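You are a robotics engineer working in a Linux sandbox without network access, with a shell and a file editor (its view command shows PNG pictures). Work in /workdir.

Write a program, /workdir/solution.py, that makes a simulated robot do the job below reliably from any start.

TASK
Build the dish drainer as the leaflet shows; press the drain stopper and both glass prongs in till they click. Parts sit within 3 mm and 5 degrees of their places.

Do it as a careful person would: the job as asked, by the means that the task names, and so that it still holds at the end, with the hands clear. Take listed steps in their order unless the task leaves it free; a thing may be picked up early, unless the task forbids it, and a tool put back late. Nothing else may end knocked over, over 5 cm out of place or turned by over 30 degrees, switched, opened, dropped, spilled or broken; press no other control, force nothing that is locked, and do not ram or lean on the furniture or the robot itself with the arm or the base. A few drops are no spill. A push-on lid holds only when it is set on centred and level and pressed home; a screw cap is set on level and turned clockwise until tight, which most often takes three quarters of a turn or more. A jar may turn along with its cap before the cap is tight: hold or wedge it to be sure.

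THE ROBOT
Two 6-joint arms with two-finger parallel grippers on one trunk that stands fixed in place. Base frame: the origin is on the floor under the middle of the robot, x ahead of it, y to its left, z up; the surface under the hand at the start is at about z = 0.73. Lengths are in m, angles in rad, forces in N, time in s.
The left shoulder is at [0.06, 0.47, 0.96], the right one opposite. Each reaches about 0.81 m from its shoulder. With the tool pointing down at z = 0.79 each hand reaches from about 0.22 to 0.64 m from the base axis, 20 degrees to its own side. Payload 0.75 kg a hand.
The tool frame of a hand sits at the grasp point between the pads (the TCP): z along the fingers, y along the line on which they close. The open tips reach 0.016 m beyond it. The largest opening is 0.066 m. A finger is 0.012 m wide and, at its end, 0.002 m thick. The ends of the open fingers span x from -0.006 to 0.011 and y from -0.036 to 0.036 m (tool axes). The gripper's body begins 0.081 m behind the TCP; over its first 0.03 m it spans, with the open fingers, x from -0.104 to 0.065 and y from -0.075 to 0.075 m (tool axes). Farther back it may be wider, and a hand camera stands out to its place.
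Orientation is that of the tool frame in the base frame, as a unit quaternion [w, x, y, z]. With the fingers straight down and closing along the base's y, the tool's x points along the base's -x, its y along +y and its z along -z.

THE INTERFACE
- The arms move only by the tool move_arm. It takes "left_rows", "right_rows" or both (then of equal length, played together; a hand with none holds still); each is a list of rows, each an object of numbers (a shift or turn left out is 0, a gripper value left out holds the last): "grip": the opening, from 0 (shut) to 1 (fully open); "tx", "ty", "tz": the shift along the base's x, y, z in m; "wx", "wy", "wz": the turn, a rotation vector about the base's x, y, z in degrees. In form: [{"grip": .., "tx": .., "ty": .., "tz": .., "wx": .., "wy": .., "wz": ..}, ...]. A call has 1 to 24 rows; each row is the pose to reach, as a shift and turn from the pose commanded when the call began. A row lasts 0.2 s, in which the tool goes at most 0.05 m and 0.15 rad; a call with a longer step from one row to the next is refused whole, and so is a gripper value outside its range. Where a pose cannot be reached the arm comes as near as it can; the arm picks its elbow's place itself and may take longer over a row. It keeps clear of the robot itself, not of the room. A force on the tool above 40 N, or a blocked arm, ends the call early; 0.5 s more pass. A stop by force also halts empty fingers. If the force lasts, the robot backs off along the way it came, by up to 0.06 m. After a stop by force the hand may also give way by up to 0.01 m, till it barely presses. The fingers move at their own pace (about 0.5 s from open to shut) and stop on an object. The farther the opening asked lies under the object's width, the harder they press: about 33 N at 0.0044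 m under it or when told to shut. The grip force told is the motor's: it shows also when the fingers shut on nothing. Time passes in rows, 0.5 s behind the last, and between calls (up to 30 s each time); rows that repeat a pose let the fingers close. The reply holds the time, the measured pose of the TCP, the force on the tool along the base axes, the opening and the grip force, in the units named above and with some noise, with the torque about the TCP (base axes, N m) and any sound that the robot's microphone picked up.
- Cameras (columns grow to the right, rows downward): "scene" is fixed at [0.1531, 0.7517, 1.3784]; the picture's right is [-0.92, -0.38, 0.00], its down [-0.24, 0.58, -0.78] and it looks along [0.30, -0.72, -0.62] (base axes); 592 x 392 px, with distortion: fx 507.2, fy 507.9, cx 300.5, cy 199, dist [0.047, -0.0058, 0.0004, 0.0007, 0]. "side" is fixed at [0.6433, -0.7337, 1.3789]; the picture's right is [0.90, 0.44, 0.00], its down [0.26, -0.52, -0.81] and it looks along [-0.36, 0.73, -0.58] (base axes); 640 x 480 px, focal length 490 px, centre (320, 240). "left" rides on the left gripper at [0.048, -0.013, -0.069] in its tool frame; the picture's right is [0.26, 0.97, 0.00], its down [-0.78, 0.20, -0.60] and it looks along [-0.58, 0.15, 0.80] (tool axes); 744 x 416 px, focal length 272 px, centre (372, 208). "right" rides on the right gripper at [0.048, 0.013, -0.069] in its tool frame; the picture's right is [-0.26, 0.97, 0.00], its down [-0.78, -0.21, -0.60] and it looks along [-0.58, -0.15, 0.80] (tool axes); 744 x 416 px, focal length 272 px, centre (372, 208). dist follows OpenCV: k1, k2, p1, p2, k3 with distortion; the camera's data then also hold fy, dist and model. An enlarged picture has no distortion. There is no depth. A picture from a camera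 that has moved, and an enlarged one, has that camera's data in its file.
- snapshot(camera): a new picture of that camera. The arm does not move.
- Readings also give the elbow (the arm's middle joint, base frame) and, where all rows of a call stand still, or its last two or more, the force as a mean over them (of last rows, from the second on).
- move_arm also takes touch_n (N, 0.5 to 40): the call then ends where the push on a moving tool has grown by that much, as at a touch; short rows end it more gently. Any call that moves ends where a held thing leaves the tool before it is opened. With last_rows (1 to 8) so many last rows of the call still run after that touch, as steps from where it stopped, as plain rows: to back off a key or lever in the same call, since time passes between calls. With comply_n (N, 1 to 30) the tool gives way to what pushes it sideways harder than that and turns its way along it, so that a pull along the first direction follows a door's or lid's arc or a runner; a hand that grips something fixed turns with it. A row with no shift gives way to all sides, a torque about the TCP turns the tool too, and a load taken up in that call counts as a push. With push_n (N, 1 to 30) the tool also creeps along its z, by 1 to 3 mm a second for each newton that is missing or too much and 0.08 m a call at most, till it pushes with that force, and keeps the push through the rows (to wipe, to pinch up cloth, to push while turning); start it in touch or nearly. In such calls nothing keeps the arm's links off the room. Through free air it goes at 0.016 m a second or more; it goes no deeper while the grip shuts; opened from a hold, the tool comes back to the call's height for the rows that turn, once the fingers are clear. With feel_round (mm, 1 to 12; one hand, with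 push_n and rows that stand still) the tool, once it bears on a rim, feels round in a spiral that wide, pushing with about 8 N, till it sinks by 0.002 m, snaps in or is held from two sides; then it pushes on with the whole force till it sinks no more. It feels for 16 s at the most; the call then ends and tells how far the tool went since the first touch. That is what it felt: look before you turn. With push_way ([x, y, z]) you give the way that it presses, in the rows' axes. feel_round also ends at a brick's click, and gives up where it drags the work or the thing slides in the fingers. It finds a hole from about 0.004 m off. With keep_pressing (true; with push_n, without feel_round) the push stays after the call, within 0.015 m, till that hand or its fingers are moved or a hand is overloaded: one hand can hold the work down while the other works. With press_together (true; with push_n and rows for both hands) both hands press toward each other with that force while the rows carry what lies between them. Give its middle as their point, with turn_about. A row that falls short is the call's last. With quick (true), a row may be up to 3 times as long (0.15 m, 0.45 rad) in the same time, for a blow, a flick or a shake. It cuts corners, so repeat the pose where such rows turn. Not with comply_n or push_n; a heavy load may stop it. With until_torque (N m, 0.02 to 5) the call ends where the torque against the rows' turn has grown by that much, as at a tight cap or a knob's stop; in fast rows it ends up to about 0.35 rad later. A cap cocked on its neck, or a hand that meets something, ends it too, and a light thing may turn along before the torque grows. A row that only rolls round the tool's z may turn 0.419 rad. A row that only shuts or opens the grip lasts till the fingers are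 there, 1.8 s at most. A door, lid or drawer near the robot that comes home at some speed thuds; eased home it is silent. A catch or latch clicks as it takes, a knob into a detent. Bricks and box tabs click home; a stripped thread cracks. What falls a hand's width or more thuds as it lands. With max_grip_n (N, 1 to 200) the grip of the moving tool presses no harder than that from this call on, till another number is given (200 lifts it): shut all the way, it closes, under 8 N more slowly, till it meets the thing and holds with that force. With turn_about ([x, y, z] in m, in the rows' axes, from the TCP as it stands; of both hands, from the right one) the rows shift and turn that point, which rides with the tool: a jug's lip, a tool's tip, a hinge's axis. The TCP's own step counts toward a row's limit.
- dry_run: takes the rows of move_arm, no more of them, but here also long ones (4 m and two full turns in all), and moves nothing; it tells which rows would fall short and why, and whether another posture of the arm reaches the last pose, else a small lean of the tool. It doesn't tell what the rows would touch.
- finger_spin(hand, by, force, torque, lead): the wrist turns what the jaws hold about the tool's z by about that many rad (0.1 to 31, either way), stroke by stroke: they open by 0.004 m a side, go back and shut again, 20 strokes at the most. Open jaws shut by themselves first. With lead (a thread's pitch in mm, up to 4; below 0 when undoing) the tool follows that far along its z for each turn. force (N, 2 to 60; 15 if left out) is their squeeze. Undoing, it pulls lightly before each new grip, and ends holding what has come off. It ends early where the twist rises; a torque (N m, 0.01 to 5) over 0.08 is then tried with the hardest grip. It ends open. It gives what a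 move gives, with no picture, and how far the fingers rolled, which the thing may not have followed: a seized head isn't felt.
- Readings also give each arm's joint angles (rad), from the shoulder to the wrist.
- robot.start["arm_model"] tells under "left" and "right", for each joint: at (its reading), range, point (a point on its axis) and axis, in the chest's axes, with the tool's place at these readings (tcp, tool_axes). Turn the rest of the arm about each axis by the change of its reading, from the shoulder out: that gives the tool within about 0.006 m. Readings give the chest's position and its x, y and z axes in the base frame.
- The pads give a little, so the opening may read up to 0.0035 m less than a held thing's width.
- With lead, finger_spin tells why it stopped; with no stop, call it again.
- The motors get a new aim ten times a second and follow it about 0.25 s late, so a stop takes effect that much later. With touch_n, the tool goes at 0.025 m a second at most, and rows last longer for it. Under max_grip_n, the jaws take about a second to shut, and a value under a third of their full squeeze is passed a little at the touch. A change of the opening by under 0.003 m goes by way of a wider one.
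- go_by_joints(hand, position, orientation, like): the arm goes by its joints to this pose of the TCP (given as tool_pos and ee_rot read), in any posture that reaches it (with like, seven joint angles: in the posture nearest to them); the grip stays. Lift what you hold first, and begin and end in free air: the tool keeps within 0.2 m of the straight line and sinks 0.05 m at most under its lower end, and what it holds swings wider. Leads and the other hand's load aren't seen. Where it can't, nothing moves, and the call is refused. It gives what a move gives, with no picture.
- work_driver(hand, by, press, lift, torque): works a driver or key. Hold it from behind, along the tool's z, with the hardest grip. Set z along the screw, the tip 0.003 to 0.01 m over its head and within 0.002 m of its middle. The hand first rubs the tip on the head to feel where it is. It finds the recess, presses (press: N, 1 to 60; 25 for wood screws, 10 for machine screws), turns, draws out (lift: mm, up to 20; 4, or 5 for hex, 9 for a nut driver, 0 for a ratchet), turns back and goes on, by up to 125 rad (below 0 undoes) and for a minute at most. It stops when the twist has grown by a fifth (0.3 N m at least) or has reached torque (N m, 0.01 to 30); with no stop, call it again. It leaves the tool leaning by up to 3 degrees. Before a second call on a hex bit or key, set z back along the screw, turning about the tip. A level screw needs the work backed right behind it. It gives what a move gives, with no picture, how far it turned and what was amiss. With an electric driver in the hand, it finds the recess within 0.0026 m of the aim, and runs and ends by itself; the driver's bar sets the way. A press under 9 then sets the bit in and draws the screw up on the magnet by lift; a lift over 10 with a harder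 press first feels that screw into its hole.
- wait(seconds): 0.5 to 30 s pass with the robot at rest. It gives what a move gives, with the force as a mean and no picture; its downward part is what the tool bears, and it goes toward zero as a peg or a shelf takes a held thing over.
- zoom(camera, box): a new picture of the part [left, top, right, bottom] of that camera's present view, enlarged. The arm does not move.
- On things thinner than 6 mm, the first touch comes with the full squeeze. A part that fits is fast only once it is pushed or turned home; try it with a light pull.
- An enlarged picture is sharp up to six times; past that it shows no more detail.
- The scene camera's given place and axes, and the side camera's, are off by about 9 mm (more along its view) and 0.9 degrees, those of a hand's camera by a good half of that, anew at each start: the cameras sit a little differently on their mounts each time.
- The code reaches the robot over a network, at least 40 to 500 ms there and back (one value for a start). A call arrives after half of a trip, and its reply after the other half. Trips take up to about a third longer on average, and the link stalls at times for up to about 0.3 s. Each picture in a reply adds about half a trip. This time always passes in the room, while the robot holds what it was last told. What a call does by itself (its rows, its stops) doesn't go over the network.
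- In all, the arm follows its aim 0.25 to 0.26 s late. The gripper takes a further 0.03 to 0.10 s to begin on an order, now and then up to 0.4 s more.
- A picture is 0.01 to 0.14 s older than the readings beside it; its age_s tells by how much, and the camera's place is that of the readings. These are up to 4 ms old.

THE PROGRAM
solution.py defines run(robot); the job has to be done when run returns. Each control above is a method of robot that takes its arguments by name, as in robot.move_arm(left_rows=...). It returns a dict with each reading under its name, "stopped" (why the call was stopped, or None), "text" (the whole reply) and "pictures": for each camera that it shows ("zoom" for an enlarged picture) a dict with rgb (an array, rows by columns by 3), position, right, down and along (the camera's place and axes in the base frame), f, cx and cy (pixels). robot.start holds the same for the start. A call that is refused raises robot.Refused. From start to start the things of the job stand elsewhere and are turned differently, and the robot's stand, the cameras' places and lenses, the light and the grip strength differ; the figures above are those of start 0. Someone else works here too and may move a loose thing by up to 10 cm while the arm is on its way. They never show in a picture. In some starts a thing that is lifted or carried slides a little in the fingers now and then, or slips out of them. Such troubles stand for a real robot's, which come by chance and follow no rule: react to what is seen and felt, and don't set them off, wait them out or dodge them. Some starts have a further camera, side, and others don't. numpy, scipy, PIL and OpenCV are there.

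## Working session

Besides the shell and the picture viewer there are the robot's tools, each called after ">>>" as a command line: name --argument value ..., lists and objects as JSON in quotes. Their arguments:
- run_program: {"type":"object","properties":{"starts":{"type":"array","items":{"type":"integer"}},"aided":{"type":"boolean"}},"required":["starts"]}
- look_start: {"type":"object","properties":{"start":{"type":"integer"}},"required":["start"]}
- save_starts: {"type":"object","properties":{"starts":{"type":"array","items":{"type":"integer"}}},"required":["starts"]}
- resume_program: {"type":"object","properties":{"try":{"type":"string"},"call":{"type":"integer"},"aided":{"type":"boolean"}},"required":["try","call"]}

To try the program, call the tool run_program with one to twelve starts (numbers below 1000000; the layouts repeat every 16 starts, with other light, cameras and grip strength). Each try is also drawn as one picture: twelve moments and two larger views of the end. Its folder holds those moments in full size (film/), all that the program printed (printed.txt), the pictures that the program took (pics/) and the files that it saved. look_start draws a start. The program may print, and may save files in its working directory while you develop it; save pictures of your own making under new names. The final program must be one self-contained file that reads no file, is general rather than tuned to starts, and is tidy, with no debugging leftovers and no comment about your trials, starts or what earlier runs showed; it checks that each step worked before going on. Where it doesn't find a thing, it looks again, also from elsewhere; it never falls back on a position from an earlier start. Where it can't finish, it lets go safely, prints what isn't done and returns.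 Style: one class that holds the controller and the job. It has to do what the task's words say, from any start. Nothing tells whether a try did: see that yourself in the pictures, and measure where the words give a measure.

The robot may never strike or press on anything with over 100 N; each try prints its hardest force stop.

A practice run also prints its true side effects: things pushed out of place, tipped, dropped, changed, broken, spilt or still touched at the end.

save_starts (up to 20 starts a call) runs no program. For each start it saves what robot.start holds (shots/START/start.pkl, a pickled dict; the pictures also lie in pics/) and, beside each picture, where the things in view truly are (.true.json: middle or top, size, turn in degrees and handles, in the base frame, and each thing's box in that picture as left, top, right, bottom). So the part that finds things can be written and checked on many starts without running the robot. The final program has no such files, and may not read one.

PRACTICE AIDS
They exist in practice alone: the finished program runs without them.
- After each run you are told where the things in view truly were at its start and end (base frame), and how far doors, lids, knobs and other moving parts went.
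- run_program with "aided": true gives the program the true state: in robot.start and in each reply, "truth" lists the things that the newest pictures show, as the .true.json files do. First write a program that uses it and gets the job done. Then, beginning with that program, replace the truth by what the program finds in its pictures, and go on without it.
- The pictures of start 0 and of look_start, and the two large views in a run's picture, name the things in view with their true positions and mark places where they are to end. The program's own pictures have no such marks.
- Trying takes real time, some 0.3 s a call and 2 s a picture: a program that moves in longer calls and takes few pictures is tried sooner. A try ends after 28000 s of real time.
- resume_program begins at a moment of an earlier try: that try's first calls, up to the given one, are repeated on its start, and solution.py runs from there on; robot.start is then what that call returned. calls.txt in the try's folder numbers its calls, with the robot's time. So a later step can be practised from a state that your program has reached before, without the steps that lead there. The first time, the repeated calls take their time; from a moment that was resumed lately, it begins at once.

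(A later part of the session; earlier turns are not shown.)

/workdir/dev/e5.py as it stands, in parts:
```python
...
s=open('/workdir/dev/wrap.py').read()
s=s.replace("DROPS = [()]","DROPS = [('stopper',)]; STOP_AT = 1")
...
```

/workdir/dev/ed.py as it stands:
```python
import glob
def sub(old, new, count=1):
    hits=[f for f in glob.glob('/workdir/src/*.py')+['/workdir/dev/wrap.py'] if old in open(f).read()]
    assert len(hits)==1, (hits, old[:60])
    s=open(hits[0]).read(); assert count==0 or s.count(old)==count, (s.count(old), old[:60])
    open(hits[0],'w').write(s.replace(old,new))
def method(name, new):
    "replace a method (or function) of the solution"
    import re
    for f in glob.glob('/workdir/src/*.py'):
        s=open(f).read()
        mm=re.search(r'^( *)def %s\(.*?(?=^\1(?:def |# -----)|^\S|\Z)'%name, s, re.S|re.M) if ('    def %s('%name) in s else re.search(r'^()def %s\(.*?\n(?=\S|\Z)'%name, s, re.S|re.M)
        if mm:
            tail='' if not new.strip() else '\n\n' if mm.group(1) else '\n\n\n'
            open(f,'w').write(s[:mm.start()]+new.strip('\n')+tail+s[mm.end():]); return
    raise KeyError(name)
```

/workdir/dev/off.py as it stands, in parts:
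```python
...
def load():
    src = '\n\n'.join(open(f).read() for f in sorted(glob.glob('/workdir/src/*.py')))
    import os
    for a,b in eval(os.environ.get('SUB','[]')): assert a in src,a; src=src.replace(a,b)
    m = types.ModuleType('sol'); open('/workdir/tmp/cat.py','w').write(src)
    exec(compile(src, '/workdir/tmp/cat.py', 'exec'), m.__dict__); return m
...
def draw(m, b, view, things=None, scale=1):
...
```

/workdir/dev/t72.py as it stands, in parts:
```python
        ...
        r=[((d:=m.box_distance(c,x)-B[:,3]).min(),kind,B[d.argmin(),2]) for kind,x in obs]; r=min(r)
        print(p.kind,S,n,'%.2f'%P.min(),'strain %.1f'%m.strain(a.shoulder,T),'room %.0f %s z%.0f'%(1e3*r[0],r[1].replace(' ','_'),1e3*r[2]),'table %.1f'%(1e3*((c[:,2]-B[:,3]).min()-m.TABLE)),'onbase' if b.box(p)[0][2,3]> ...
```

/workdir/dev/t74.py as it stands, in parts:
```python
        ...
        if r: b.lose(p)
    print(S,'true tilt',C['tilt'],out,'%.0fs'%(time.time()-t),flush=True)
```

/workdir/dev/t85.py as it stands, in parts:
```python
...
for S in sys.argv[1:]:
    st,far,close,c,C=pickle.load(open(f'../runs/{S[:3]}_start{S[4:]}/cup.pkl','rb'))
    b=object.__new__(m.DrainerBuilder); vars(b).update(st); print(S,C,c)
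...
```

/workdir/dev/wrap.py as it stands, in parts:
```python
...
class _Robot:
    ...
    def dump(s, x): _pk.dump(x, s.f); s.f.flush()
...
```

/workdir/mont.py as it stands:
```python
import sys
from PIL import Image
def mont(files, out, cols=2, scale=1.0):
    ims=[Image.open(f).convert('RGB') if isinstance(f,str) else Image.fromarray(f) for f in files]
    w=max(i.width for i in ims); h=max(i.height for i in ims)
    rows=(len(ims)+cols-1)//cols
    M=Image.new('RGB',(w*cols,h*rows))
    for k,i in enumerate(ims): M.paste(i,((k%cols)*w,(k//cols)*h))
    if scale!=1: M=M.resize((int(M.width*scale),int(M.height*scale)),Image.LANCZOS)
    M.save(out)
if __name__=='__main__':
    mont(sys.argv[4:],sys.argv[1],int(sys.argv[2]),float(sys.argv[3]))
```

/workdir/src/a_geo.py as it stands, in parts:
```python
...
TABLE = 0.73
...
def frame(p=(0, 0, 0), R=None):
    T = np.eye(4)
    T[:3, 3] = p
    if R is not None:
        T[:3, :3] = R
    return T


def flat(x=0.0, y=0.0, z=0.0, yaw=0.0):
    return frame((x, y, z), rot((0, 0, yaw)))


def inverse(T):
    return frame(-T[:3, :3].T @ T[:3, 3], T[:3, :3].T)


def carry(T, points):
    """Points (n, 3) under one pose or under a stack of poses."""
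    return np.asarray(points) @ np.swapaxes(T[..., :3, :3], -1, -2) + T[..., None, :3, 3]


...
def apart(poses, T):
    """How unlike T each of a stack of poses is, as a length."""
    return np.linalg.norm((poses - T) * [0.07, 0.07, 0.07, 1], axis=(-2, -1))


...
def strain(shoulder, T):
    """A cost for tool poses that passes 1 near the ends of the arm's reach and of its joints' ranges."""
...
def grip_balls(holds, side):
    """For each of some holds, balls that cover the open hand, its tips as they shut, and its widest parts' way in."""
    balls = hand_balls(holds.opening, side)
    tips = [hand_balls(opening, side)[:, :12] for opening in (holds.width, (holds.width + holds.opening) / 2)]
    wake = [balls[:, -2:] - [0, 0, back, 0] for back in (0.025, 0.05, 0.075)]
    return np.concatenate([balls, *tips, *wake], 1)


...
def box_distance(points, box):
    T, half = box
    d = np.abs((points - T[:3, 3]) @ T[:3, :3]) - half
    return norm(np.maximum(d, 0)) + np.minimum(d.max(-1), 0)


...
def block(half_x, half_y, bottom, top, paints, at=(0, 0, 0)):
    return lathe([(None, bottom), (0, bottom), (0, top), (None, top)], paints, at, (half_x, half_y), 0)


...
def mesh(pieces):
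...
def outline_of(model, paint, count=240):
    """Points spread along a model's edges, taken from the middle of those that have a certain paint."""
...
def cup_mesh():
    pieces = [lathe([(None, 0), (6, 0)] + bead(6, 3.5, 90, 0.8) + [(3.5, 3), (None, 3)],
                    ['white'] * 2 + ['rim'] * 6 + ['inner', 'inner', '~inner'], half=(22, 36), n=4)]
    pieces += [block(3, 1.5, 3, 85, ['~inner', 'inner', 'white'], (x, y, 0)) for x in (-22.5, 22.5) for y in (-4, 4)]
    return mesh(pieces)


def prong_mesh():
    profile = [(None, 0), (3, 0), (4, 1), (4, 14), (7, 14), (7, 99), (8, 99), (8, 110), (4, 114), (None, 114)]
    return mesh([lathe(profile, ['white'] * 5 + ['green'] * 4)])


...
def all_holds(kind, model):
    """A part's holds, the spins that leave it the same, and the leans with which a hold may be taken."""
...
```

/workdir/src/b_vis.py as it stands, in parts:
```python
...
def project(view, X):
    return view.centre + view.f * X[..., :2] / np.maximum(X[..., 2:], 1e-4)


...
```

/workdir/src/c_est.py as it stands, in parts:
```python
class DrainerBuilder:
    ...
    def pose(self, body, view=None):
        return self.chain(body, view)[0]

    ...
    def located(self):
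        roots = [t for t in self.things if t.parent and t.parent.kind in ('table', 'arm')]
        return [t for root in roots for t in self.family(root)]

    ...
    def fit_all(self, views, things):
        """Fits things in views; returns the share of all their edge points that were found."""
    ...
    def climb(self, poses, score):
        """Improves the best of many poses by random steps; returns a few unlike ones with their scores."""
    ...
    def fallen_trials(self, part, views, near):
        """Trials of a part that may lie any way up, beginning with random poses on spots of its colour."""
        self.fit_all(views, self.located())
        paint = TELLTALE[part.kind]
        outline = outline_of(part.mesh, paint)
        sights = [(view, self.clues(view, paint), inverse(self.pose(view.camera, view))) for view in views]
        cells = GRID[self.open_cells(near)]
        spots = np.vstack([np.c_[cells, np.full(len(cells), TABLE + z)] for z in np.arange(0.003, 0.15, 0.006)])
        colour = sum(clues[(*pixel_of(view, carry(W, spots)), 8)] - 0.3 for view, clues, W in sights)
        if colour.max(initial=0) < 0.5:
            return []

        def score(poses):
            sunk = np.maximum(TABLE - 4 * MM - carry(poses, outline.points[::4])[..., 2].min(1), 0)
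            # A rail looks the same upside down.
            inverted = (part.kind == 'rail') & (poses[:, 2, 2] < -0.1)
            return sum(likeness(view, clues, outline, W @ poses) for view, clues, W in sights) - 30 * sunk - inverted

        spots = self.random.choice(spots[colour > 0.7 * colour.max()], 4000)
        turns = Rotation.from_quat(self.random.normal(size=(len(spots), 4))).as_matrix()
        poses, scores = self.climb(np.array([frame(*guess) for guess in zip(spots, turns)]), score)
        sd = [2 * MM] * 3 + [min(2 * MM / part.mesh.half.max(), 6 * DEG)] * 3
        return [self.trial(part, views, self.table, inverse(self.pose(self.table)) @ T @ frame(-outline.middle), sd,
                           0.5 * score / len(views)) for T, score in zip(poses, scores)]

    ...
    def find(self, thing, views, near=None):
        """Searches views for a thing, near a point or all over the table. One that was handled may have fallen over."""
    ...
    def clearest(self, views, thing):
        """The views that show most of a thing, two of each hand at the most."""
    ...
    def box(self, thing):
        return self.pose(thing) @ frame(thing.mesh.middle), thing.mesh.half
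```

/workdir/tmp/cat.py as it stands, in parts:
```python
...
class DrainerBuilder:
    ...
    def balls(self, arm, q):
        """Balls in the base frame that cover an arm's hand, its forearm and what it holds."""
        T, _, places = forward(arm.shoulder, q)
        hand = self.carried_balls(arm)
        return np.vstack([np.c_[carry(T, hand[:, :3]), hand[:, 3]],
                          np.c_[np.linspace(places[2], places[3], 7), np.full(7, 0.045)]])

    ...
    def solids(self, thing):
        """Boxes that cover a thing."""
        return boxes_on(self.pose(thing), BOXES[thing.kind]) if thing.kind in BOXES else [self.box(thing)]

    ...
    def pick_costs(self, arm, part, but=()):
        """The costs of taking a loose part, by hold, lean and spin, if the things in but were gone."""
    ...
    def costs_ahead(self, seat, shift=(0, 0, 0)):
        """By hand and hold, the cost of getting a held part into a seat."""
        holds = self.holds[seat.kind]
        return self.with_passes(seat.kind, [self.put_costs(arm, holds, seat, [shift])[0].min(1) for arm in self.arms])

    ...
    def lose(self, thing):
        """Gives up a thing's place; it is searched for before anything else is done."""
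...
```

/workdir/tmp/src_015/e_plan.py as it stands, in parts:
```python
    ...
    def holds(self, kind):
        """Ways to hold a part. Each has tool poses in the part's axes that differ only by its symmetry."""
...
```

View /workdir/tmp/a.png

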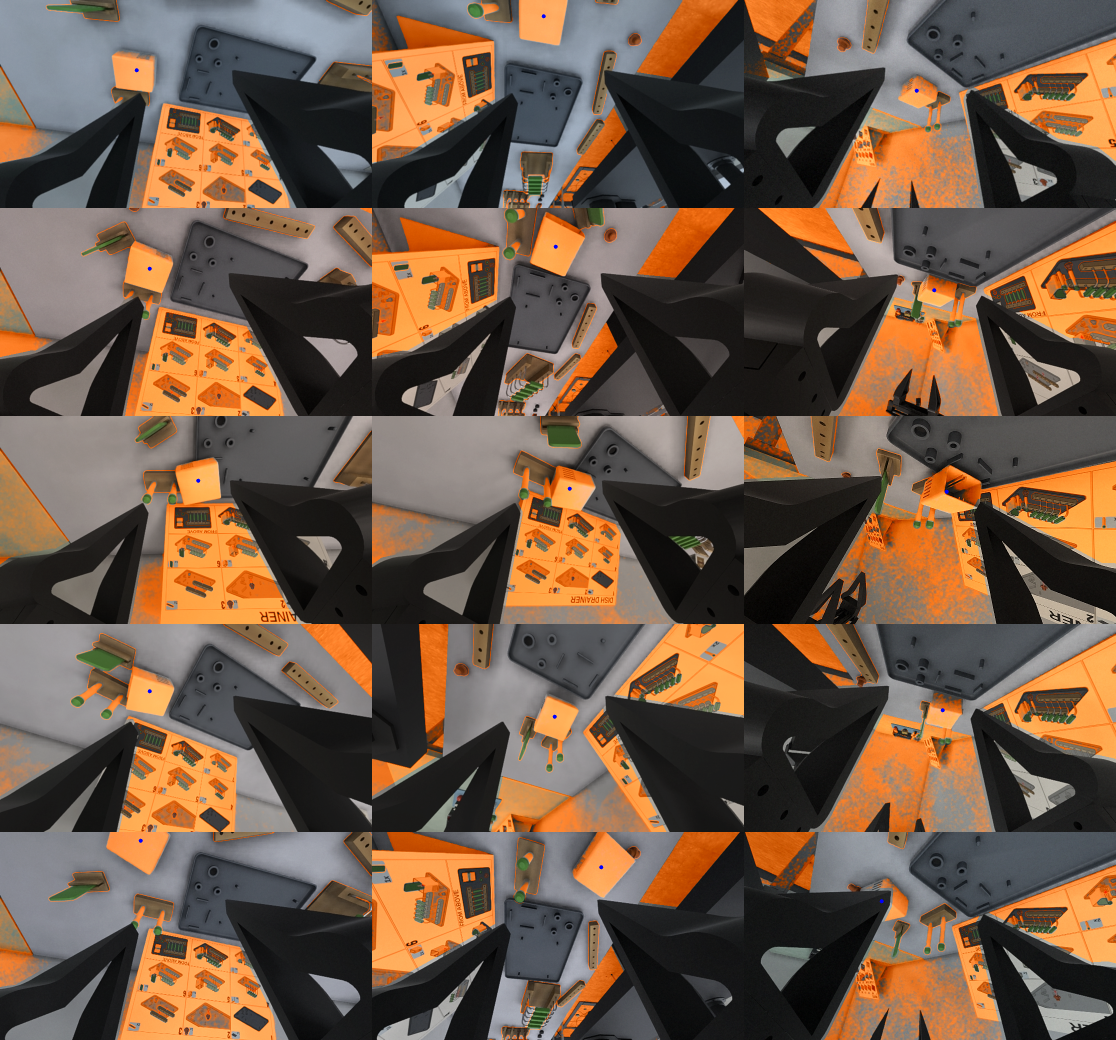

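```bash
cd /workdir; cmp solution.py tmp/sol_043.py && echo "solution is the tested final"; diff -rq src tmp/src_cupwip; cat src/d_move.py
```

```text
solution is the tested final
    # ------------------------------------------------------------ moving

    def joints_to(self, arm, T):
        """The joint readings at which the tool truly has the pose T, or comes nearest to it."""
        q = joints_for(arm.shoulder, T)
        for _ in range(3):
            read = T @ inverse(self.tool_chain(arm, q)[0]) @ forward(arm.shoulder, q)[0]
            q = joints_for(arm.shoulder, drawn_in(arm.shoulder, read, REACH))
        q[4] = min(q[4], WRIST_BEND)
        return q

    def play(self, arm, commands, opening):
        """Plays up to 24 joint commands as rows. Returns what went amiss, and raises where a held part is gone."""
        grip = {} if opening is None else {'grip': float(np.clip(opening / OPENING, 0, 1))}
        origin = forward(arm.shoulder, arm.command)[0]
        steps = [gap(origin, forward(arm.shoulder, q)[0]) / [1, 1, 1, DEG, DEG, DEG] for q in commands]
        rows = [dict(zip(('tx', 'ty', 'tz', 'wx', 'wy', 'wz'), step.tolist()), **grip) for step in steps]
        try:
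            reply = self.robot.move_arm(**{arm.name + '_rows': rows})
        except self.robot.Refused as refusal:
            return str(refusal)
        self.take_readings(reply)
        arm.command = commands[-1]
        trouble = reply['stopped'] or next((key for key in reply if 'out of reach' in key), '')
        if trouble:
            arm.command, arm.lead = arm.q, np.zeros(6)
        for hand in self.arms:
            if hand.held and (hand.opening < MM or 'left the tool' in trouble and hand is arm):
                kind = hand.held.kind
                self.lose(hand.held)
                raise RuntimeError('the %s slipped out of the fingers' % kind)
        return trouble

    def send(self, arm, commands, opening):
        """Plays any number of joint commands, with more rows where they lie far apart. Raises where they fall short."""
        dense = [arm.command]
        for q in commands:
            step = gap(forward(arm.shoulder, dense[-1])[0], forward(arm.shoulder, q)[0])
            dense.extend(np.linspace(dense[-1], q, 2 + int(max(norm(step[:3]) / 0.045, norm(step[3:]) / 0.14)))[1:])
        for first in range(1, len(dense), 24):
            trouble = self.play(arm, dense[first:first + 24], opening)
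            if trouble:
                raise RuntimeError(trouble)

    def follow(self, arm, waypoints, pace=0.035, opening=None, push=None):
        """Moves through joint waypoints at a pace per row, leading each joint by its friction.

        With push, the hand may touch something, and ends up pressing down with about that many newtons.
        """
        Q = np.array([arm.q, *waypoints])
        poses = [forward(arm.shoulder, q)[0] for q in Q]
        steps = np.array([gap(a, b) for a, b in zip(poses, poses[1:])])
        lengths = np.max([norm(steps[:, :3]), 0.28 * norm(steps[:, 3:]), 0.15 * np.abs(np.diff(Q, axis=0)).max(1)], 0)
        clock = np.r_[0, np.cumsum(lengths / pace + 1e-9)]
        ticks = np.linspace(0, clock[-1], 2 + int(clock[-1]))
        path = np.array([np.interp(ticks, clock, joint) for joint in Q.T]).T
        commands = []
        for q, change in zip(path, np.diff(path, axis=0, append=path[-1:])):
            arm.lead = np.clip(arm.lead + 10 * change, -FRICTION_LAG, FRICTION_LAG)
            commands.append(q + arm.lead)
        if push:
            point = self.pose(arm.held or arm)[:3, 3]
            commands = list(commands - push * SOFTNESS * jacobian(arm.shoulder, arm.q, point)[2])
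        far = int(lengths.sum() > 0.02)
        self.send(arm, commands + commands[-1:] * far, opening)
        if push is None:
            arm.command = arm.command + (1 if far else 0.6) * (arm.q + arm.lead - arm.command)

    def straight(self, arm, start, goal):
        step = gap(start, goal)
        shares = np.linspace(0, 1, 2 + int(norm(step[:3]) / 0.012))[1:]
        return [self.joints_to(arm, moved(start, share * step)) for share in shares]

    def line(self, arm, goal, pace=0.02, opening=None, push=None):
        self.follow(arm, self.straight(arm, self.pose(arm), goal), pace, opening, push)

    def steer(self, arm, goal, slack=0.8 * DEG, push=None):
        """A small, exact move. Shoulder and elbow stick, so they are not reversed for a slight tilt."""
        step = self.joints_to(arm, goal) - arm.q
        J = jacobian(arm.shoulder, arm.q, self.pose(arm.held or arm)[:3, 3])
        weights, wanted, free = np.array([1, 1, 0.3, 0.03, 0.03, 0.1]), J @ step, np.ones(6)
        for joint in (2, 1):
            if step[joint] * arm.lead[joint] <= 0:
                fewer = free * (np.arange(6) != joint)
                trial = np.linalg.lstsq(weights[:, None] * J * fewer, weights * wanted, rcond=1e-9)[0]
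                miss = J @ trial - wanted
                if norm(miss[3:]) < slack and abs(miss[2]) < 1.5 * MM:
                    step, free = trial, fewer
        self.follow(arm, [arm.q + step], 0.006, push=push)

    def relax(self, arm):
        """Takes all load off the joints, so that the hand stays put when it lets go."""
        arm.lead = np.zeros(6)
        self.play(arm, np.linspace(arm.command, arm.q, 3)[1:], None)

    def set_grip(self, arm, opening):
        """Works the fingers, once more if a stop may have halted them."""
        if self.play(arm, [arm.command], opening):
            self.play(arm, [arm.command], opening)

    # ------------------------------------------------------------ keeping clear

    def balls(self, arm, q):
        """Balls in the base frame that cover an arm's hand, its forearm and what it holds."""
        T, _, places = forward(arm.shoulder, q)
        hand = self.carried_balls(arm)
        return np.vstack([np.c_[carry(T, hand[:, :3]), hand[:, 3]],
                          np.c_[np.linspace(places[2], places[3], 7), np.full(7, 0.045)]])

    def carried_balls(self, arm):
        balls = hand_balls(arm.opening, arm.side)
        if arm.held:
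            corners = carry(self.in_hand(arm), arm.held.mesh.corners)
            balls = np.vstack([balls, np.c_[corners, np.full(8, 3 * MM)]])
        return balls

    def in_hand(self, arm):
        return inverse(self.pose(arm)) @ self.pose(arm.held)

    def solids(self, thing):
        """Boxes that cover a thing."""
        return boxes_on(self.pose(thing), BOXES[thing.kind]) if thing.kind in BOXES else [self.box(thing)]

    def obstacles(self, but=()):
        standing = [t for t in self.located() if not self.is_held(t) and not any(t is b for b in but)]
        return self.fixtures + [box for thing in standing for box in self.solids(thing)]

    def trunk_for(self, arm, T):
        """The robot keeps its commands clear of its trunk: the box that this amounts to for a tool near T."""
        q = self.joints_to(arm, T)
        command = forward(arm.shoulder, q + FRICTION_LAG)[0]
        return self.tool_chain(arm, q)[0] @ inverse(command) @ TRUNK_BOX[0], TRUNK_BOX[1]

    def crowding(self, poses, balls, boxes, margin):
        """A cost for tool poses at which the hand's balls come near to boxes."""
        centres = carry(poses, balls[..., :3])
        room = np.min([box_distance(centres, box) for box in boxes], 0) - balls[..., 3]
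        return tightness(room, margin).max(-1)

    def elbow_room(self, arm, waypoints, posture=None):
        """The least distance on a way to the other arm, as it stands or in another posture."""
        far = self.balls(self.other(arm), self.other(arm).q if posture is None else posture)
        near = np.vstack([self.balls(arm, q) for q in waypoints])
        return (cdist(near[:, :3], far[:, :3]) - near[:, 3:] - far[:, 3]).min()

    def route(self, arm, goal, descend=True):
        """Joint waypoints to a pose, or to a place over it. Long ways lead over the top of everything."""
        start, balls, boxes = self.pose(arm), self.carried_balls(arm), self.obstacles()
        levels = [0.15, 0.2, 0.29] + [0, 0.1] * bool(norm((goal - start)[:2, 3]) < 0.1)
        options = []
        for level in TABLE + np.array(levels):
            up, over = (raised(T, max(level - (carry(T, balls[:, :3])[:, 2] - balls[:, 3]).min(), 0))
                        for T in (start, goal))
            up, over = (drawn_in(arm.shoulder, high, max(0.565, norm(wrist_of(low) - arm.shoulder)))
                        for high, low in ((up, start), (over, goal)))
            across = np.linspace(self.joints_to(arm, up), self.joints_to(arm, over), 16)
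            poses = np.array([self.tool_chain(arm, q)[0] for q in across])
            options.append((self.crowding(poses, balls, boxes, 0.03).max() + 0.5 * level, level, up, over, across))
        _, _, up, over, across = min(options, key=lambda option: option[:2])
        return self.straight(arm, start, up) + list(across[1:]) + self.straight(arm, over, goal if descend else over)

    def travel(self, arm, goal, opening=None, descend=True):
        """Goes to a pose, after parking the other arm if that is in the way or would be hemmed in."""
        other, way = self.other(arm), self.route(arm, goal, descend)
        if self.elbow_room(arm, way) < 0.04 or self.elbow_room(other, self.way_out(other), way[-1]) < 0.015:
            self.park(other)
            way = self.route(arm, goal, descend)
        self.follow(arm, way, 0.028 if arm.held else 0.04, opening)

    def approach(self, arm, *poses):
        """Brings the open hand to just short of the first of some poses, with the other arm clear of them all."""
        if self.elbow_room(arm, [self.joints_to(arm, T) for T in poses]) < 0.05:
            self.park(self.other(arm))
        try:
            self.travel(arm, poses[0] @ STANDOFF, OPENING)
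        except RuntimeError:
            arm.failed.append(poses[0])
            raise

    def way_out(self, arm):
        return self.route(arm, frame((0.36, 0.42 * arm.side, 1.03), attitude(0, 0)))

    def back_away(self, arm):
        """Takes a short step away from the other arm."""
        start, balls = self.pose(arm), self.carried_balls(arm)
        poses = np.array([frame(0.05 * np.divide(d, norm(d))) @ start
                          for d in product((-1, 0, 1), (-1, 0, 1), (0, 1)) if any(d)])
        room = [self.elbow_room(arm, [self.joints_to(arm, T)]) for T in poses]
        cost = self.crowding(np.array([poses, (poses + start) / 2]), balls, self.obstacles(), 0.02).sum(0)
        self.line(arm, poses[np.argmin(cost + 0.1 * strain(arm.shoulder, poses) - 20 * np.array(room))])

    def park(self, arm):
        """Takes an arm out to its own side. Where the arms hem each other in, the freer one goes first."""
        def room(arm):
            return self.elbow_room(arm, self.way_out(arm))

        other = self.other(arm)
        if room(arm) < 0.06 and not other.held and (arm.held or room(other) > room(arm)):
            self.park(other)
        for _ in range(5):
            if arm.held or room(arm) > 0.06:
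                break
            self.back_away(arm)
        if room(arm) < 0.015:
            raise RuntimeError('the arms are in the way of each other')
        self.follow(arm, self.way_out(arm))

    def go_to_any(self, arm, poses):
        """Takes the open hand to the first of some poses that it can get to past the other arm, if there is one."""
        for T in poses:
            way = self.route(arm, T)
            if self.elbow_room(arm, way) > 0.03:
                if norm(way[-1] - arm.q) > 0.08:
                    self.follow(arm, way, 0.04, OPENING)
                return True
        return False

    def watch(self, arm, points, distance, tilt, avoid=(), unlike=()):
        """Brings a free hand to where its camera has a clear sight of the points.

        It keeps away from the other arm and from that arm's postures in avoid, and from the poses in unlike.
        """
        sight = np.array([-0.37, 0.14 * arm.side, 0.92])
        distances = (0.17, 0.2, 0.24, 0.28, 0.33, 0.4, 0.5)
        choices = np.array(list(product(range(0, 360, 15), range(-30, 50, 15), distances)))
        poses = np.array([frame(points.mean(0), attitude(h, t)) @ frame(-d * sight - arm.camera.rel[:3, 3])
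                          for h, t, d in choices])
        cost = strain(arm.shoulder, poses) + np.abs(choices[:, 1] - tilt) / 50 + 8 * np.abs(choices[:, 2] - distance)
        poses, cost = poses[cost < 6], cost[cost < 6]
        if not len(poses):
            return False
        balls, other = hand_balls(OPENING, arm.side), self.other(arm)
        far = np.vstack([self.balls(other, q) for q in [other.q, *avoid]])
        cost += self.crowding(poses, balls, self.obstacles(), 0.05) ** 2
        if other.held and other.held.kind == 'divider':
            # Seen on edge, as the carrier's camera sees it too, it would not show how it hangs.
            cost += 2 * np.maximum(1 - np.abs(poses[:, :3, :3] @ sight @ self.pose(other.held)[:3, 1]) / 0.55, 0)
        eyes = (poses @ arm.camera.rel)[:, None, :3, 3]
        rays = points + np.linspace(0.06, 0.9, 22)[:, None, None, None] * (eyes - points)
        for thing in self.located():
            if not self.is_held(thing) and box_distance(points, self.box(thing)).min() > 0:
                hidden = (box_distance(rays, self.box(thing)) < 4 * MM).any(0).mean(1)
                cost += hidden * (0.5 if thing.kind == 'hoop' else 2)
        for k in np.argsort(cost)[:150]:
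            room = (norm(carry(poses[k], balls[:, :3])[:, None] - far[:, :3]) - balls[:, 3:] - far[:, 3]).min()
            blocked = (norm(rays[:, k, :, None] - far[:, :3]) < far[:, 3]).any((0, 2)).mean()
            cost[k] += 10 * max(1 - room / 0.07, 0) ** 2 + 2 * blocked - 100
        for T in unlike:
            cost += 1.5 * np.exp(-(norm(((poses - T) @ arm.camera.rel)[:, :3, 3]) / 0.08) ** 2)
        best = poses[np.argsort(cost)[:12]]
        if self.go_to_any(arm, best):
            return True
        self.park(arm)
        return self.go_to_any(arm, best)
```

```bash
cd /workdir/dev && cat > e9.py <<'EOF'
from ed import *
sub('''def prong_mesh():''','''def cup_hull():
    """The cup as it looks from outside, with the slots that tell its ends apart."""
    slots = [block(1.5, 0.1, 9, 39, ['~hole', 'hole', '~hole'], (x, y, 0)) for x in (-16, 0, 16) for y in (-42, 42)]
    return mesh([block(27, 41, 0, 90, 'white')] + slots)


def prong_mesh():''')
sub('''        outline = outline_of(part.mesh, paint)
''','''        outline = outline_of(cup_hull() if part.kind == 'cup' else part.mesh, paint)
''')
sub('''        poses, scores = self.climb(np.array([frame(*guess) for guess in zip(spots, turns)]), score)
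''','''        poses = np.array([frame(*guess) for guess in zip(spots, turns)])
        if part.kind == 'cup':
            # It lies about level, and looks much the same on any of its sides.
            sides = np.array([frame(R=R) for R in Rotation.create_group('O').as_matrix()])
            level = np.array([flat(x, y, TABLE + 0.025 + z % 0.025, 1e3 * R[0, 0]) for (x, y, z), R in zip(spots, turns)])
            poses = self.climb(level @ self.random.choice(sides, len(level)), score)[0]
            poses = (poses[:, None] @ sides).reshape(-1, 4, 4)
        poses, scores = self.climb(poses, score)
''')
EOF
python3 e9.py; cat > t83.py <<'EOF'
"t83.py name runs: find the dropped cup"
from off import *
from multiprocessing import Pool
m=load(); np.set_printoptions(precision=2,suppress=True)
def one(S):
    ims=[]
    st,far,close,c,C=pickle.load(open(f'../runs/{S[:3]}_start{S[4:]}/cup.pkl','rb'))
    b=object.__new__(m.DrainerBuilder); vars(b).update(st); p=st['dropped']; p.mesh=m.cup_mesh()
    b.random=np.random.default_rng(int(os.environ.get('SEED',0))); b.holds['cup']=m.all_holds('cup',p.mesh)
    for v in far+close: v.image=v.image.astype('f4'); v.layers=None
    out=[]; t=time.time(); log=[]
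    tr=b.trial
    def trial(*a):
        r=tr(*a); log.append('   %s z%s sup %.2f merit %.2f'%((r.middle-c)*1e3//1,r.rel[:3,2],r.support,r.merit)); return r
    b.trial=trial
    for views,near in ((far,p.lost_at),(close,c)):
        r=b.find(p,views,near); log.append('')
        out.append('%s z%s sup %.2f'%((b.box(p)[0][:3,3]-c)*1e3//1,b.pose(p)[:3,2],b.fit_all(b.clearest(views,p),[p])) if r else 'none')
        for v in views:
            im=draw(m,b,v,[p] if r else [v.fingers]).astype('f4'); im=np.clip(im*min(2.5,200/np.percentile(im,95)),0,255).astype(np.uint8)
            X=m.carry(m.inverse(b.pose(v.camera,v)),[c])[0]; h=int(v.f*0.085/X[2])
            ims.append(cv2.resize(cv2.getRectSubPix(im,(2*h+1,2*h+1),tuple(np.round(m.project(v,X)).tolist())),(190,190)))
        if r and views is close: out.append('pick '+' '.join('%.1f'%b.pick_costs(a,p).min() for a in b.arms))
        if r: b.lose(p)
    print(S,'true tilt',C['tilt'],C['yaw'],out,'%.0fs'%(time.time()-t),*(['\n'+'\n'.join(log)] if os.environ.get('V') else []),flush=True)
    return ims
cv2.setNumThreads(1)
with Pool(os.cpu_count()) as P: mont(sum(P.map(one,sys.argv[2:]),[]),'/workdir/tmp/%s.png'%sys.argv[1],6)
EOF
nproc; V=1 OMP_NUM_THREADS=1 python3 t83.py a 038_0 038_12 038_13 038_6 038_9 038_7
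```

```text
2
038_0 true tilt 90 -86.0 ['[ 1. -1. -1.] z[ 0.07 -1.    0.01] sup 0.73', '[ 1. -1. -1.] z[ 0.08 -1.    0.01] sup 0.68', 'pick 42094.9 832.3'] 9s 
   [104. 139.  17.] z[0. 0. 1.] sup 0.24 merit 0.40
   [100. 183.  17.] z[0. 0. 1.] sup 0.29 merit 0.40
   [-68. 111.  17.] z[0. 0. 1.] sup 0.28 merit 0.38
   [ 1. -1. -1.] z[ 0.09 -1.   -0.01] sup 0.72 merit 1.35
   [0. 0. 0.] z[-0.05  1.    0.02] sup 0.46 merit 1.04
   [141. 172.  11.] z[-0.18 -0.98  0.12] sup 0.30 merit 0.87
   [153. 221.  21.] z[0.11 0.05 0.99] sup 0.25 merit 0.81
   [138. 178.  16.] z[ 0.9  -0.12  0.43] sup 0.46 merit 1.01
   [ 1. -1. -1.] z[ 0.11 -0.99 -0.02] sup 0.71 merit 1.34

   [ 88. 131.  16.] z[0. 0. 1.] sup 0.35 merit 0.49
   [-92.  99.  16.] z[0. 0. 1.] sup 0.16 merit 0.29
   [48. 91. 16.] z[0. 0. 1.] sup 0.23 merit 0.35
   [152.  47.  16.] z[0. 0. 1.] sup 0.17 merit 0.28
   [ 1. -1. -1.] z[ 0.08 -1.    0.02] sup 0.68 merit 1.31
   [ 1. -1. -1.] z[-0.08  1.   -0.02] sup 0.53 merit 1.12
   [ 1. -1. -1.] z[ 0.08 -1.    0.01] sup 0.67 merit 1.31
   [ 1. -1. -1.] z[-0.08  1.   -0.02] sup 0.53 merit 1.12
   [16. -5. -1.] z[1.   0.08 0.06] sup 0.28 merit 0.78
   [ 1. -1. -1.] z[ 0.07 -1.    0.02] sup 0.68 merit 1.31

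038_12 true tilt 84 -98.0 ['[-4. -3.  0.] z[-0.15 -0.97  0.17] sup 0.73', '[-4. -3.  0.] z[-0.15 -0.98  0.15] sup 0.66', 'pick 33299.2 111.8'] 9s 
   [120. 110.  12.] z[0. 0. 1.] sup 0.26 merit 0.46
   [-4. -3.  0.] z[-0.14 -0.98  0.11] sup 0.70 merit 1.49
   [-4. -2.  0.] z[ 0.15  0.98 -0.12] sup 0.65 merit 1.44
   [-4. -3.  1.] z[-0.15 -0.98  0.1 ] sup 0.70 merit 1.49
   [-4. -2.  0.] z[ 0.15  0.98 -0.12] sup 0.65 merit 1.44
   [-4. -4.  1.] z[-0.15 -0.98  0.12] sup 0.70 merit 1.49
   [-4. -2.  0.] z[ 0.16  0.98 -0.13] sup 0.65 merit 1.44

   [124.  90.  12.] z[0. 0. 1.] sup 0.28 merit 0.42
   [-48.  58.  12.] z[0. 0. 1.] sup 0.13 merit 0.26
   [-144.   58.   12.] z[0. 0. 1.] sup 0.28 merit 0.40
   [92. 62. 12.] z[0. 0. 1.] sup 0.23 merit 0.33
   [-3. -3.  1.] z[-0.14 -0.98  0.11] sup 0.61 merit 1.39
   [-3. -2.  0.] z[ 0.14  0.98 -0.11] sup 0.67 merit 1.40
   [-3. -3.  1.] z[-0.14 -0.98  0.11] sup 0.59 merit 1.37
   [-3. -2.  0.] z[ 0.15  0.98 -0.11] sup 0.68 merit 1.40
   [-4. -3.  0.] z[-0.14 -0.98  0.11] sup 0.67 merit 1.45
   [-5.  5.  8.] z[-0.15 -0.98 -0.14] sup 0.35 merit 0.93

038_13 true tilt 90 -89.0 ['[ 2. -1. -1.] z[-0.21  0.98  0.01] sup 0.81', '[ 3. -2. -1.] z[ 0.2  -0.98  0.01] sup 0.81', 'pick 37279.1 319.0'] 9s 
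   [84.  3. -4.] z[0. 0. 1.] sup 0.35 merit 0.59
   [73. 89. -4.] z[0. 0. 1.] sup 0.47 merit 0.64
   [ 96. -37.  -4.] z[0. 0. 1.] sup 0.29 merit 0.42
   [-124.  -13.   -4.] z[0. 0. 1.] sup 0.19 merit 0.31
   [ 2. -1. -1.] z[-0.21  0.98  0.03] sup 0.79 merit 1.48
   [ 5.  9. -5.] z[-0.96 -0.27  0.01] sup 0.37 merit 1.06
   [  4.   4. -15.] z[-0.91 -0.19 -0.37] sup 0.29 merit 0.94
   [ 2. -1. -1.] z[ 0.2  -0.98 -0.03] sup 0.75 merit 1.40
   [4. 7. 0.] z[0.98 0.2  0.03] sup 0.46 merit 1.10
   [ 92. -26.   5.] z[-0.72 -0.19 -0.67] sup 0.34 merit 0.97

   [ 6. 43.  3.] z[0. 0. 1.] sup 0.20 merit 0.18
   [ 5. 37.  3.] z[0. 0. 1.] sup 0.27 merit 0.21
   [88.  7. -4.] z[0. 0. 1.] sup 0.35 merit 0.56
   [ 80. 103.  -4.] z[0. 0. 1.] sup 0.38 merit 0.57
   [88. 59. -4.] z[0. 0. 1.] sup 0.27 merit 0.40
   [ 2. -1. -1.] z[-0.2   0.98  0.02] sup 0.78 merit 1.56
   [ 3. -2. -1.] z[ 0.2  -0.98 -0.  ] sup 0.81 merit 1.57
   [ 2. -1. -1.] z[-0.2   0.98  0.02] sup 0.78 merit 1.56
   [ 2. -2. -1.] z[ 0.21 -0.98  0.01] sup 0.81 merit 1.56
   [ 2. -1. -1.] z[-0.2   0.98  0.01] sup 0.78 merit 1.56
   [ 3. -2. -1.] z[ 0.2  -0.98 -0.01] sup 0.81 merit 1.56

038_6 true tilt 74 -85.0 ['[ 2. -1. -2.] z[ 0.09 -0.96  0.28] sup 0.72', '[ 3. -1. -1.] z[ 0.09 -0.96  0.28] sup 0.72', 'pick 31959.8 23.0'] 9s 
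   [85. 43.  6.] z[0. 0. 1.] sup 0.34 merit 0.55
   [ 82. 161.   6.] z[0. 0. 1.] sup 0.27 merit 0.42
   [ 78. 117.   6.] z[0. 0. 1.] sup 0.22 merit 0.35
   [ 2. -1. -1.] z[-0.11  0.96 -0.25] sup 0.57 merit 1.29
   [ 2. -1. -1.] z[ 0.09 -0.97  0.22] sup 0.72 merit 1.43
   [ 0. -6. 13.] z[ 0.12 -0.87 -0.48] sup 0.38 merit 1.07
   [ 4. -3.  7.] z[ 0.17  0.08 -0.98] sup 0.39 merit 1.04
   [ 1. -1. -1.] z[-0.1   0.96 -0.26] sup 0.57 merit 1.29
   [ 2. -1. -2.] z[ 0.11 -0.97  0.22] sup 0.73 merit 1.44

   [ 78. 137.   5.] z[0. 0. 1.] sup 0.38 merit 0.58
   [68. 33.  5.] z[0. 0. 1.] sup 0.41 merit 0.53
   [70. 89.  5.] z[0. 0. 1.] sup 0.21 merit 0.32
   [ 2. -1. -1.] z[ 0.09 -0.97  0.23] sup 0.69 merit 1.40
   [ 3. -1. -1.] z[-0.1   0.97 -0.24] sup 0.63 merit 1.27
   [ 3. -1. -1.] z[ 0.09 -0.96  0.25] sup 0.72 merit 1.43
   [ 2. -1. -1.] z[-0.1   0.97 -0.24] sup 0.62 merit 1.27
   [ 2. -1. -1.] z[ 0.1  -0.97  0.24] sup 0.69 merit 1.39
   [ 4.  0. 11.] z[ 0.99  0.07 -0.12] sup 0.33 merit 0.85

038_7 true tilt 9 141.0 ['[ 0. -1. -1.] z[-0.16  0.01  0.99] sup 0.75', '[ 0. -1. -3.] z[ 0.16 -0.01 -0.99] sup 0.81', 'pick 11995.9 10043.3'] 9s 
   [ -22. -125.  -23.] z[0. 0. 1.] sup 0.17 merit 0.30
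   [-115.  -83.  -22.] z[0. 0. 1.] sup 0.16 merit 0.26
   [ 0. -1. -1.] z[-0.18 -0.    0.98] sup 0.74 merit 1.48
   [ -2. -11.  -3.] z[-0.13  0.22  0.97] sup 0.51 merit 1.20
   [ 0. -1. -1.] z[-0.17  0.01  0.98] sup 0.74 merit 1.48
   [ 0.  4. -4.] z[ 0.16  0.19 -0.97] sup 0.68 merit 1.32
   [  0.  -6. -13.] z[ 0.13 -0.23 -0.96] sup 0.48 merit 1.11
   [3. 5. 5.] z[0.6  0.79 0.13] sup 0.28 merit 0.91

   [ -4. -70. -23.] z[0. 0. 1.] sup 0.19 merit 0.30
   [-104. -106.  -23.] z[0. 0. 1.] sup 0.29 merit 0.39
   [ 3.  3. -4.] z[-0.18 -0.1   0.98] sup 0.56 merit 1.17
   [ 0. -1. -3.] z[ 0.21  0.09 -0.97] sup 0.79 merit 1.40
   [  4. -18. -12.] z[-0.2   0.37  0.91] sup 0.38 merit 0.97
   [  5.  -8. -16.] z[ 0.02 -0.49 -0.87] sup 0.31 merit 0.88
   [ 1. -8.  2.] z[ 0.63  0.76 -0.18] sup 0.29 merit 0.86
   [  2. -16.  -9.] z[-0.65 -0.71  0.26] sup 0.32 merit 0.88

038_9 true tilt 90 -21.0 ['[208. 218.  17.] z[0. 0. 1.] sup 0.54', '[ 1. -3. -2.] z[-0.32 -0.95  0.01] sup 0.64', 'pick 25902.5 863.0'] 9s 
   [208. 218.  17.] z[0. 0. 1.] sup 0.54 merit 0.76
   [224. 131.  17.] z[0. 0. 1.] sup 0.29 merit 0.47
   [220.  87.  17.] z[0. 0. 1.] sup 0.21 merit 0.33
   [263.  78.  21.] z[0.73 0.06 0.68] sup 0.33 merit 0.95
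   [258.  61.  34.] z[ 0.96 -0.07  0.28] sup 0.33 merit 0.94
   [261.  82.  17.] z[ 0.21 -0.97 -0.12] sup 0.45 merit 1.06
   [257.  78.  11.] z[ 0. -1. -0.] sup 0.42 merit 1.03
   [298.  91.  79.] z[-0.23  0.96  0.14] sup 0.46 merit 1.07
   [240. 107.  27.] z[-0.62  0.66  0.42] sup 0.39 merit 0.97

   [ 84. 103.  16.] z[0. 0. 1.] sup 0.32 merit 0.53
   [ -99. -126.   16.] z[0. 0. 1.] sup 0.45 merit 0.59
   [48. 79. 16.] z[0. 0. 1.] sup 0.16 merit 0.29
   [-116.   39.   16.] z[0. 0. 1.] sup 0.10 merit 0.22
   [ 1. -3. -2.] z[-0.32 -0.95  0.  ] sup 0.64 merit 1.26
   [ 1. -3. -3.] z[0.32 0.95 0.  ] sup 0.48 merit 1.07
   [  1.  -7. -10.] z[-0.95  0.31 -0.01] sup 0.39 merit 0.97
   [ 3. -9. -3.] z[ 0.95 -0.31  0.02] sup 0.47 merit 1.05
   [ 1. -3. -2.] z[-0.32 -0.95 -0.  ] sup 0.64 merit 1.27
   [ 1. -3. -3.] z[ 0.32  0.95 -0.  ] sup 0.47 merit 1.06
```

```bash
cd /workdir/dev && cat > t86.py <<'EOF'
"pick costs for the lying cup"
from off import *
m=load(); np.set_printoptions(precision=2,suppress=True,linewidth=200)
RIGHT={'038_13':1,'038_7':0}
for S in sys.argv[1:]:
    f=f'/workdir/tmp/cupfound_{S}.pkl'
    if not os.path.exists(f):
        st,far,close,c,C=pickle.load(open(f'../runs/{S[:3]}_start{S[4:]}/cup.pkl','rb'))
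        b=object.__new__(m.DrainerBuilder); vars(b).update(st); p=st['dropped']; p.mesh=m.cup_mesh()
        for v in far+close: v.image=v.image.astype('f4'); v.layers=None
        b.random=np.random.default_rng(0); b.find(p,far if S in RIGHT else close,c); pickle.dump(vars(b),open(f,'wb'))
    b=object.__new__(m.DrainerBuilder); vars(b).update(pickle.load(open(f,'rb'))); p=b.dropped
    h=b.holds['cup']=m.all_holds('cup',p.mesh); seat=[s for s in b.seats if s.kind=='cup'][0]
    print(S,b.box(p)[0][:3,3],b.pose(p)[:3,2])
    ahead=b.costs_ahead(seat,(-.09,0,0))
    for k,a in enumerate(b.arms):
        c=b.pick_costs(a,p)
        for i in np.argsort(c.ravel())[:2]:
            hold,lean,spin=np.unravel_index(i,c.shape)
            if c.ravel()[i]>300: break
            T=b.pose(p)@h.leans[lean]@h.spins[spin]@h.tools[hold]; balls=m.grip_balls(h,a.side)[hold]
            near=[(float((m.box_distance(m.carry(T,balls[:,:3]),bx)-balls[:,3]).min()),n) for n,bx in [(t.kind,x) for t in b.located() if t is not p for x in b.solids(t)]+list(zip(['table','trunk','leaflet'],b.fixtures))]
            print('  ',a.name,'%.1f'%c.ravel()[i],'ahead %.1f'%ahead[k,hold],'strain %.1f'%m.strain(a.shoulder,T),'pad',m.carry(h.tools[hold],[m.PAD])[0]*1e3,'z in cup',h.tools[hold][:3,2],'z',T[:3,2],[(round(d*1e3),n) for d,n in sorted(near)[:3]])
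EOF
SUB='[("[(78, 24, 56, 66, 90, 45)]","[(78, 24, 56, 66, 90, 45), (84, 10, 2.5, 16, 0, 60, 0, 0, 0, 40.75), (84, 10, 2.5, 16, 0, 60, 0, 0, 0, -40.75)]"),("abs(shift) + beside","abs(shift) + abs(beside)")]' python3 t86.py 038_0 038_12 038_13 038_6 038_9 038_7
```

```text
038_0 [ 0.53 -0.29  0.76] [ 0.08 -1.    0.01]
   right 1.0 ahead 0.9 strain 0.1 pad [  5.   -40.75  84.  ] z in cup [-0.5   0.   -0.87] z [-0.07  0.86 -0.51] [(15, 'table'), (16, 'prong holder'), (19, 'prong')]
   right 1.0 ahead 1.0 strain 0.1 pad [ 10.   -40.75  84.  ] z in cup [-0.5   0.   -0.87] z [-0.07  0.86 -0.51] [(19, 'prong'), (20, 'prong holder'), (20, 'table')]
038_12 [ 0.48 -0.32  0.76] [-0.15 -0.98  0.15]
   right 4.2 ahead 3.5 strain 0.1 pad [ 10.   -40.75  84.  ] z in cup [-0.82  0.   -0.57] z [ 0.07  0.44 -0.9 ] [(6, 'prong'), (6, 'divider'), (23, 'prong holder')]
   right 4.7 ahead 3.3 strain 0.1 pad [-10.    40.75  84.  ] z in cup [ 0.87  0.   -0.5 ] z [ 0.06  0.36 -0.93] [(4, 'prong'), (9, 'divider'), (24, 'prong holder')]
038_13 [ 0.66 -0.13  0.78] [-0.  0.  1.]
   right 0.8 ahead 3.2 strain 0.1 pad [ 0.   40.75 84.  ] z in cup [-0.71  0.   -0.71] z [ 0.69 -0.18 -0.71] [(50, 'base'), (55, 'leaflet'), (61, 'prong')]
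   right 0.8 ahead 3.2 strain 0.1 pad [ 5.   40.75 84.  ] z in cup [-0.71  0.   -0.71] z [ 0.69 -0.18 -0.71] [(50, 'base'), (59, 'leaflet'), (63, 'prong')]
038_6 [ 0.48 -0.27  0.77] [ 0.09 -0.96  0.28]
   right 6.0 ahead 3.1 strain 0.1 pad [-10.   -40.75  84.  ] z in cup [ 0.87  0.   -0.5 ] z [-0.03  0.23 -0.97] [(3, 'divider'), (24, 'prong'), (26, 'divider rack')]
   right 6.2 ahead 3.1 strain 0.1 pad [ -5.   -40.75  84.  ] z in cup [ 0.87  0.   -0.5 ] z [-0.03  0.23 -0.97] [(3, 'divider'), (20, 'prong'), (22, 'divider rack')]
038_9 [ 0.4  -0.33  0.76] [-0.32 -0.95  0.01]
   right 0.8 ahead 0.8 strain 0.0 pad [-5.   40.75 84.  ] z in cup [ 0.71  0.   -0.71] z [ 0.22  0.67 -0.71] [(24, 'table'), (29, 'stopper'), (38, 'divider')]
   right 0.8 ahead 0.9 strain 0.0 pad [-10.    40.75  84.  ] z in cup [ 0.71  0.   -0.71] z [ 0.22  0.67 -0.71] [(29, 'table'), (31, 'stopper'), (38, 'divider')]
038_7 [ 0.4  -0.19  0.8 ] [-0.16  0.01  0.99]
   left 1.0 ahead 2.0 strain 0.2 pad [-10.    40.75  84.  ] z in cup [ 0.77  0.   -0.64] z [ 0.69 -0.49 -0.54] [(66, 'stopper'), (75, 'base'), (91, 'trunk')]
   left 1.0 ahead 2.1 strain 0.3 pad [-5.   40.75 84.  ] z in cup [ 0.77  0.   -0.64] z [ 0.69 -0.49 -0.54] [(67, 'stopper'), (76, 'base'), (93, 'table')]
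   right 0.0 ahead 0.0 strain 0.0 pad [ 0.  0. 78.] z in cup [ 0.  0. -1.] z [ 0.16 -0.01 -0.99] [(64, 'base'), (80, 'stopper'), (87, 'table')]
   right 0.0 ahead 0.0 strain 0.0 pad [ 0.  0. 78.] z in cup [-0.   -0.09 -1.  ] z [ 0.1  -0.08 -0.99] [(64, 'base'), (80, 'stopper'), (87, 'table')]
```

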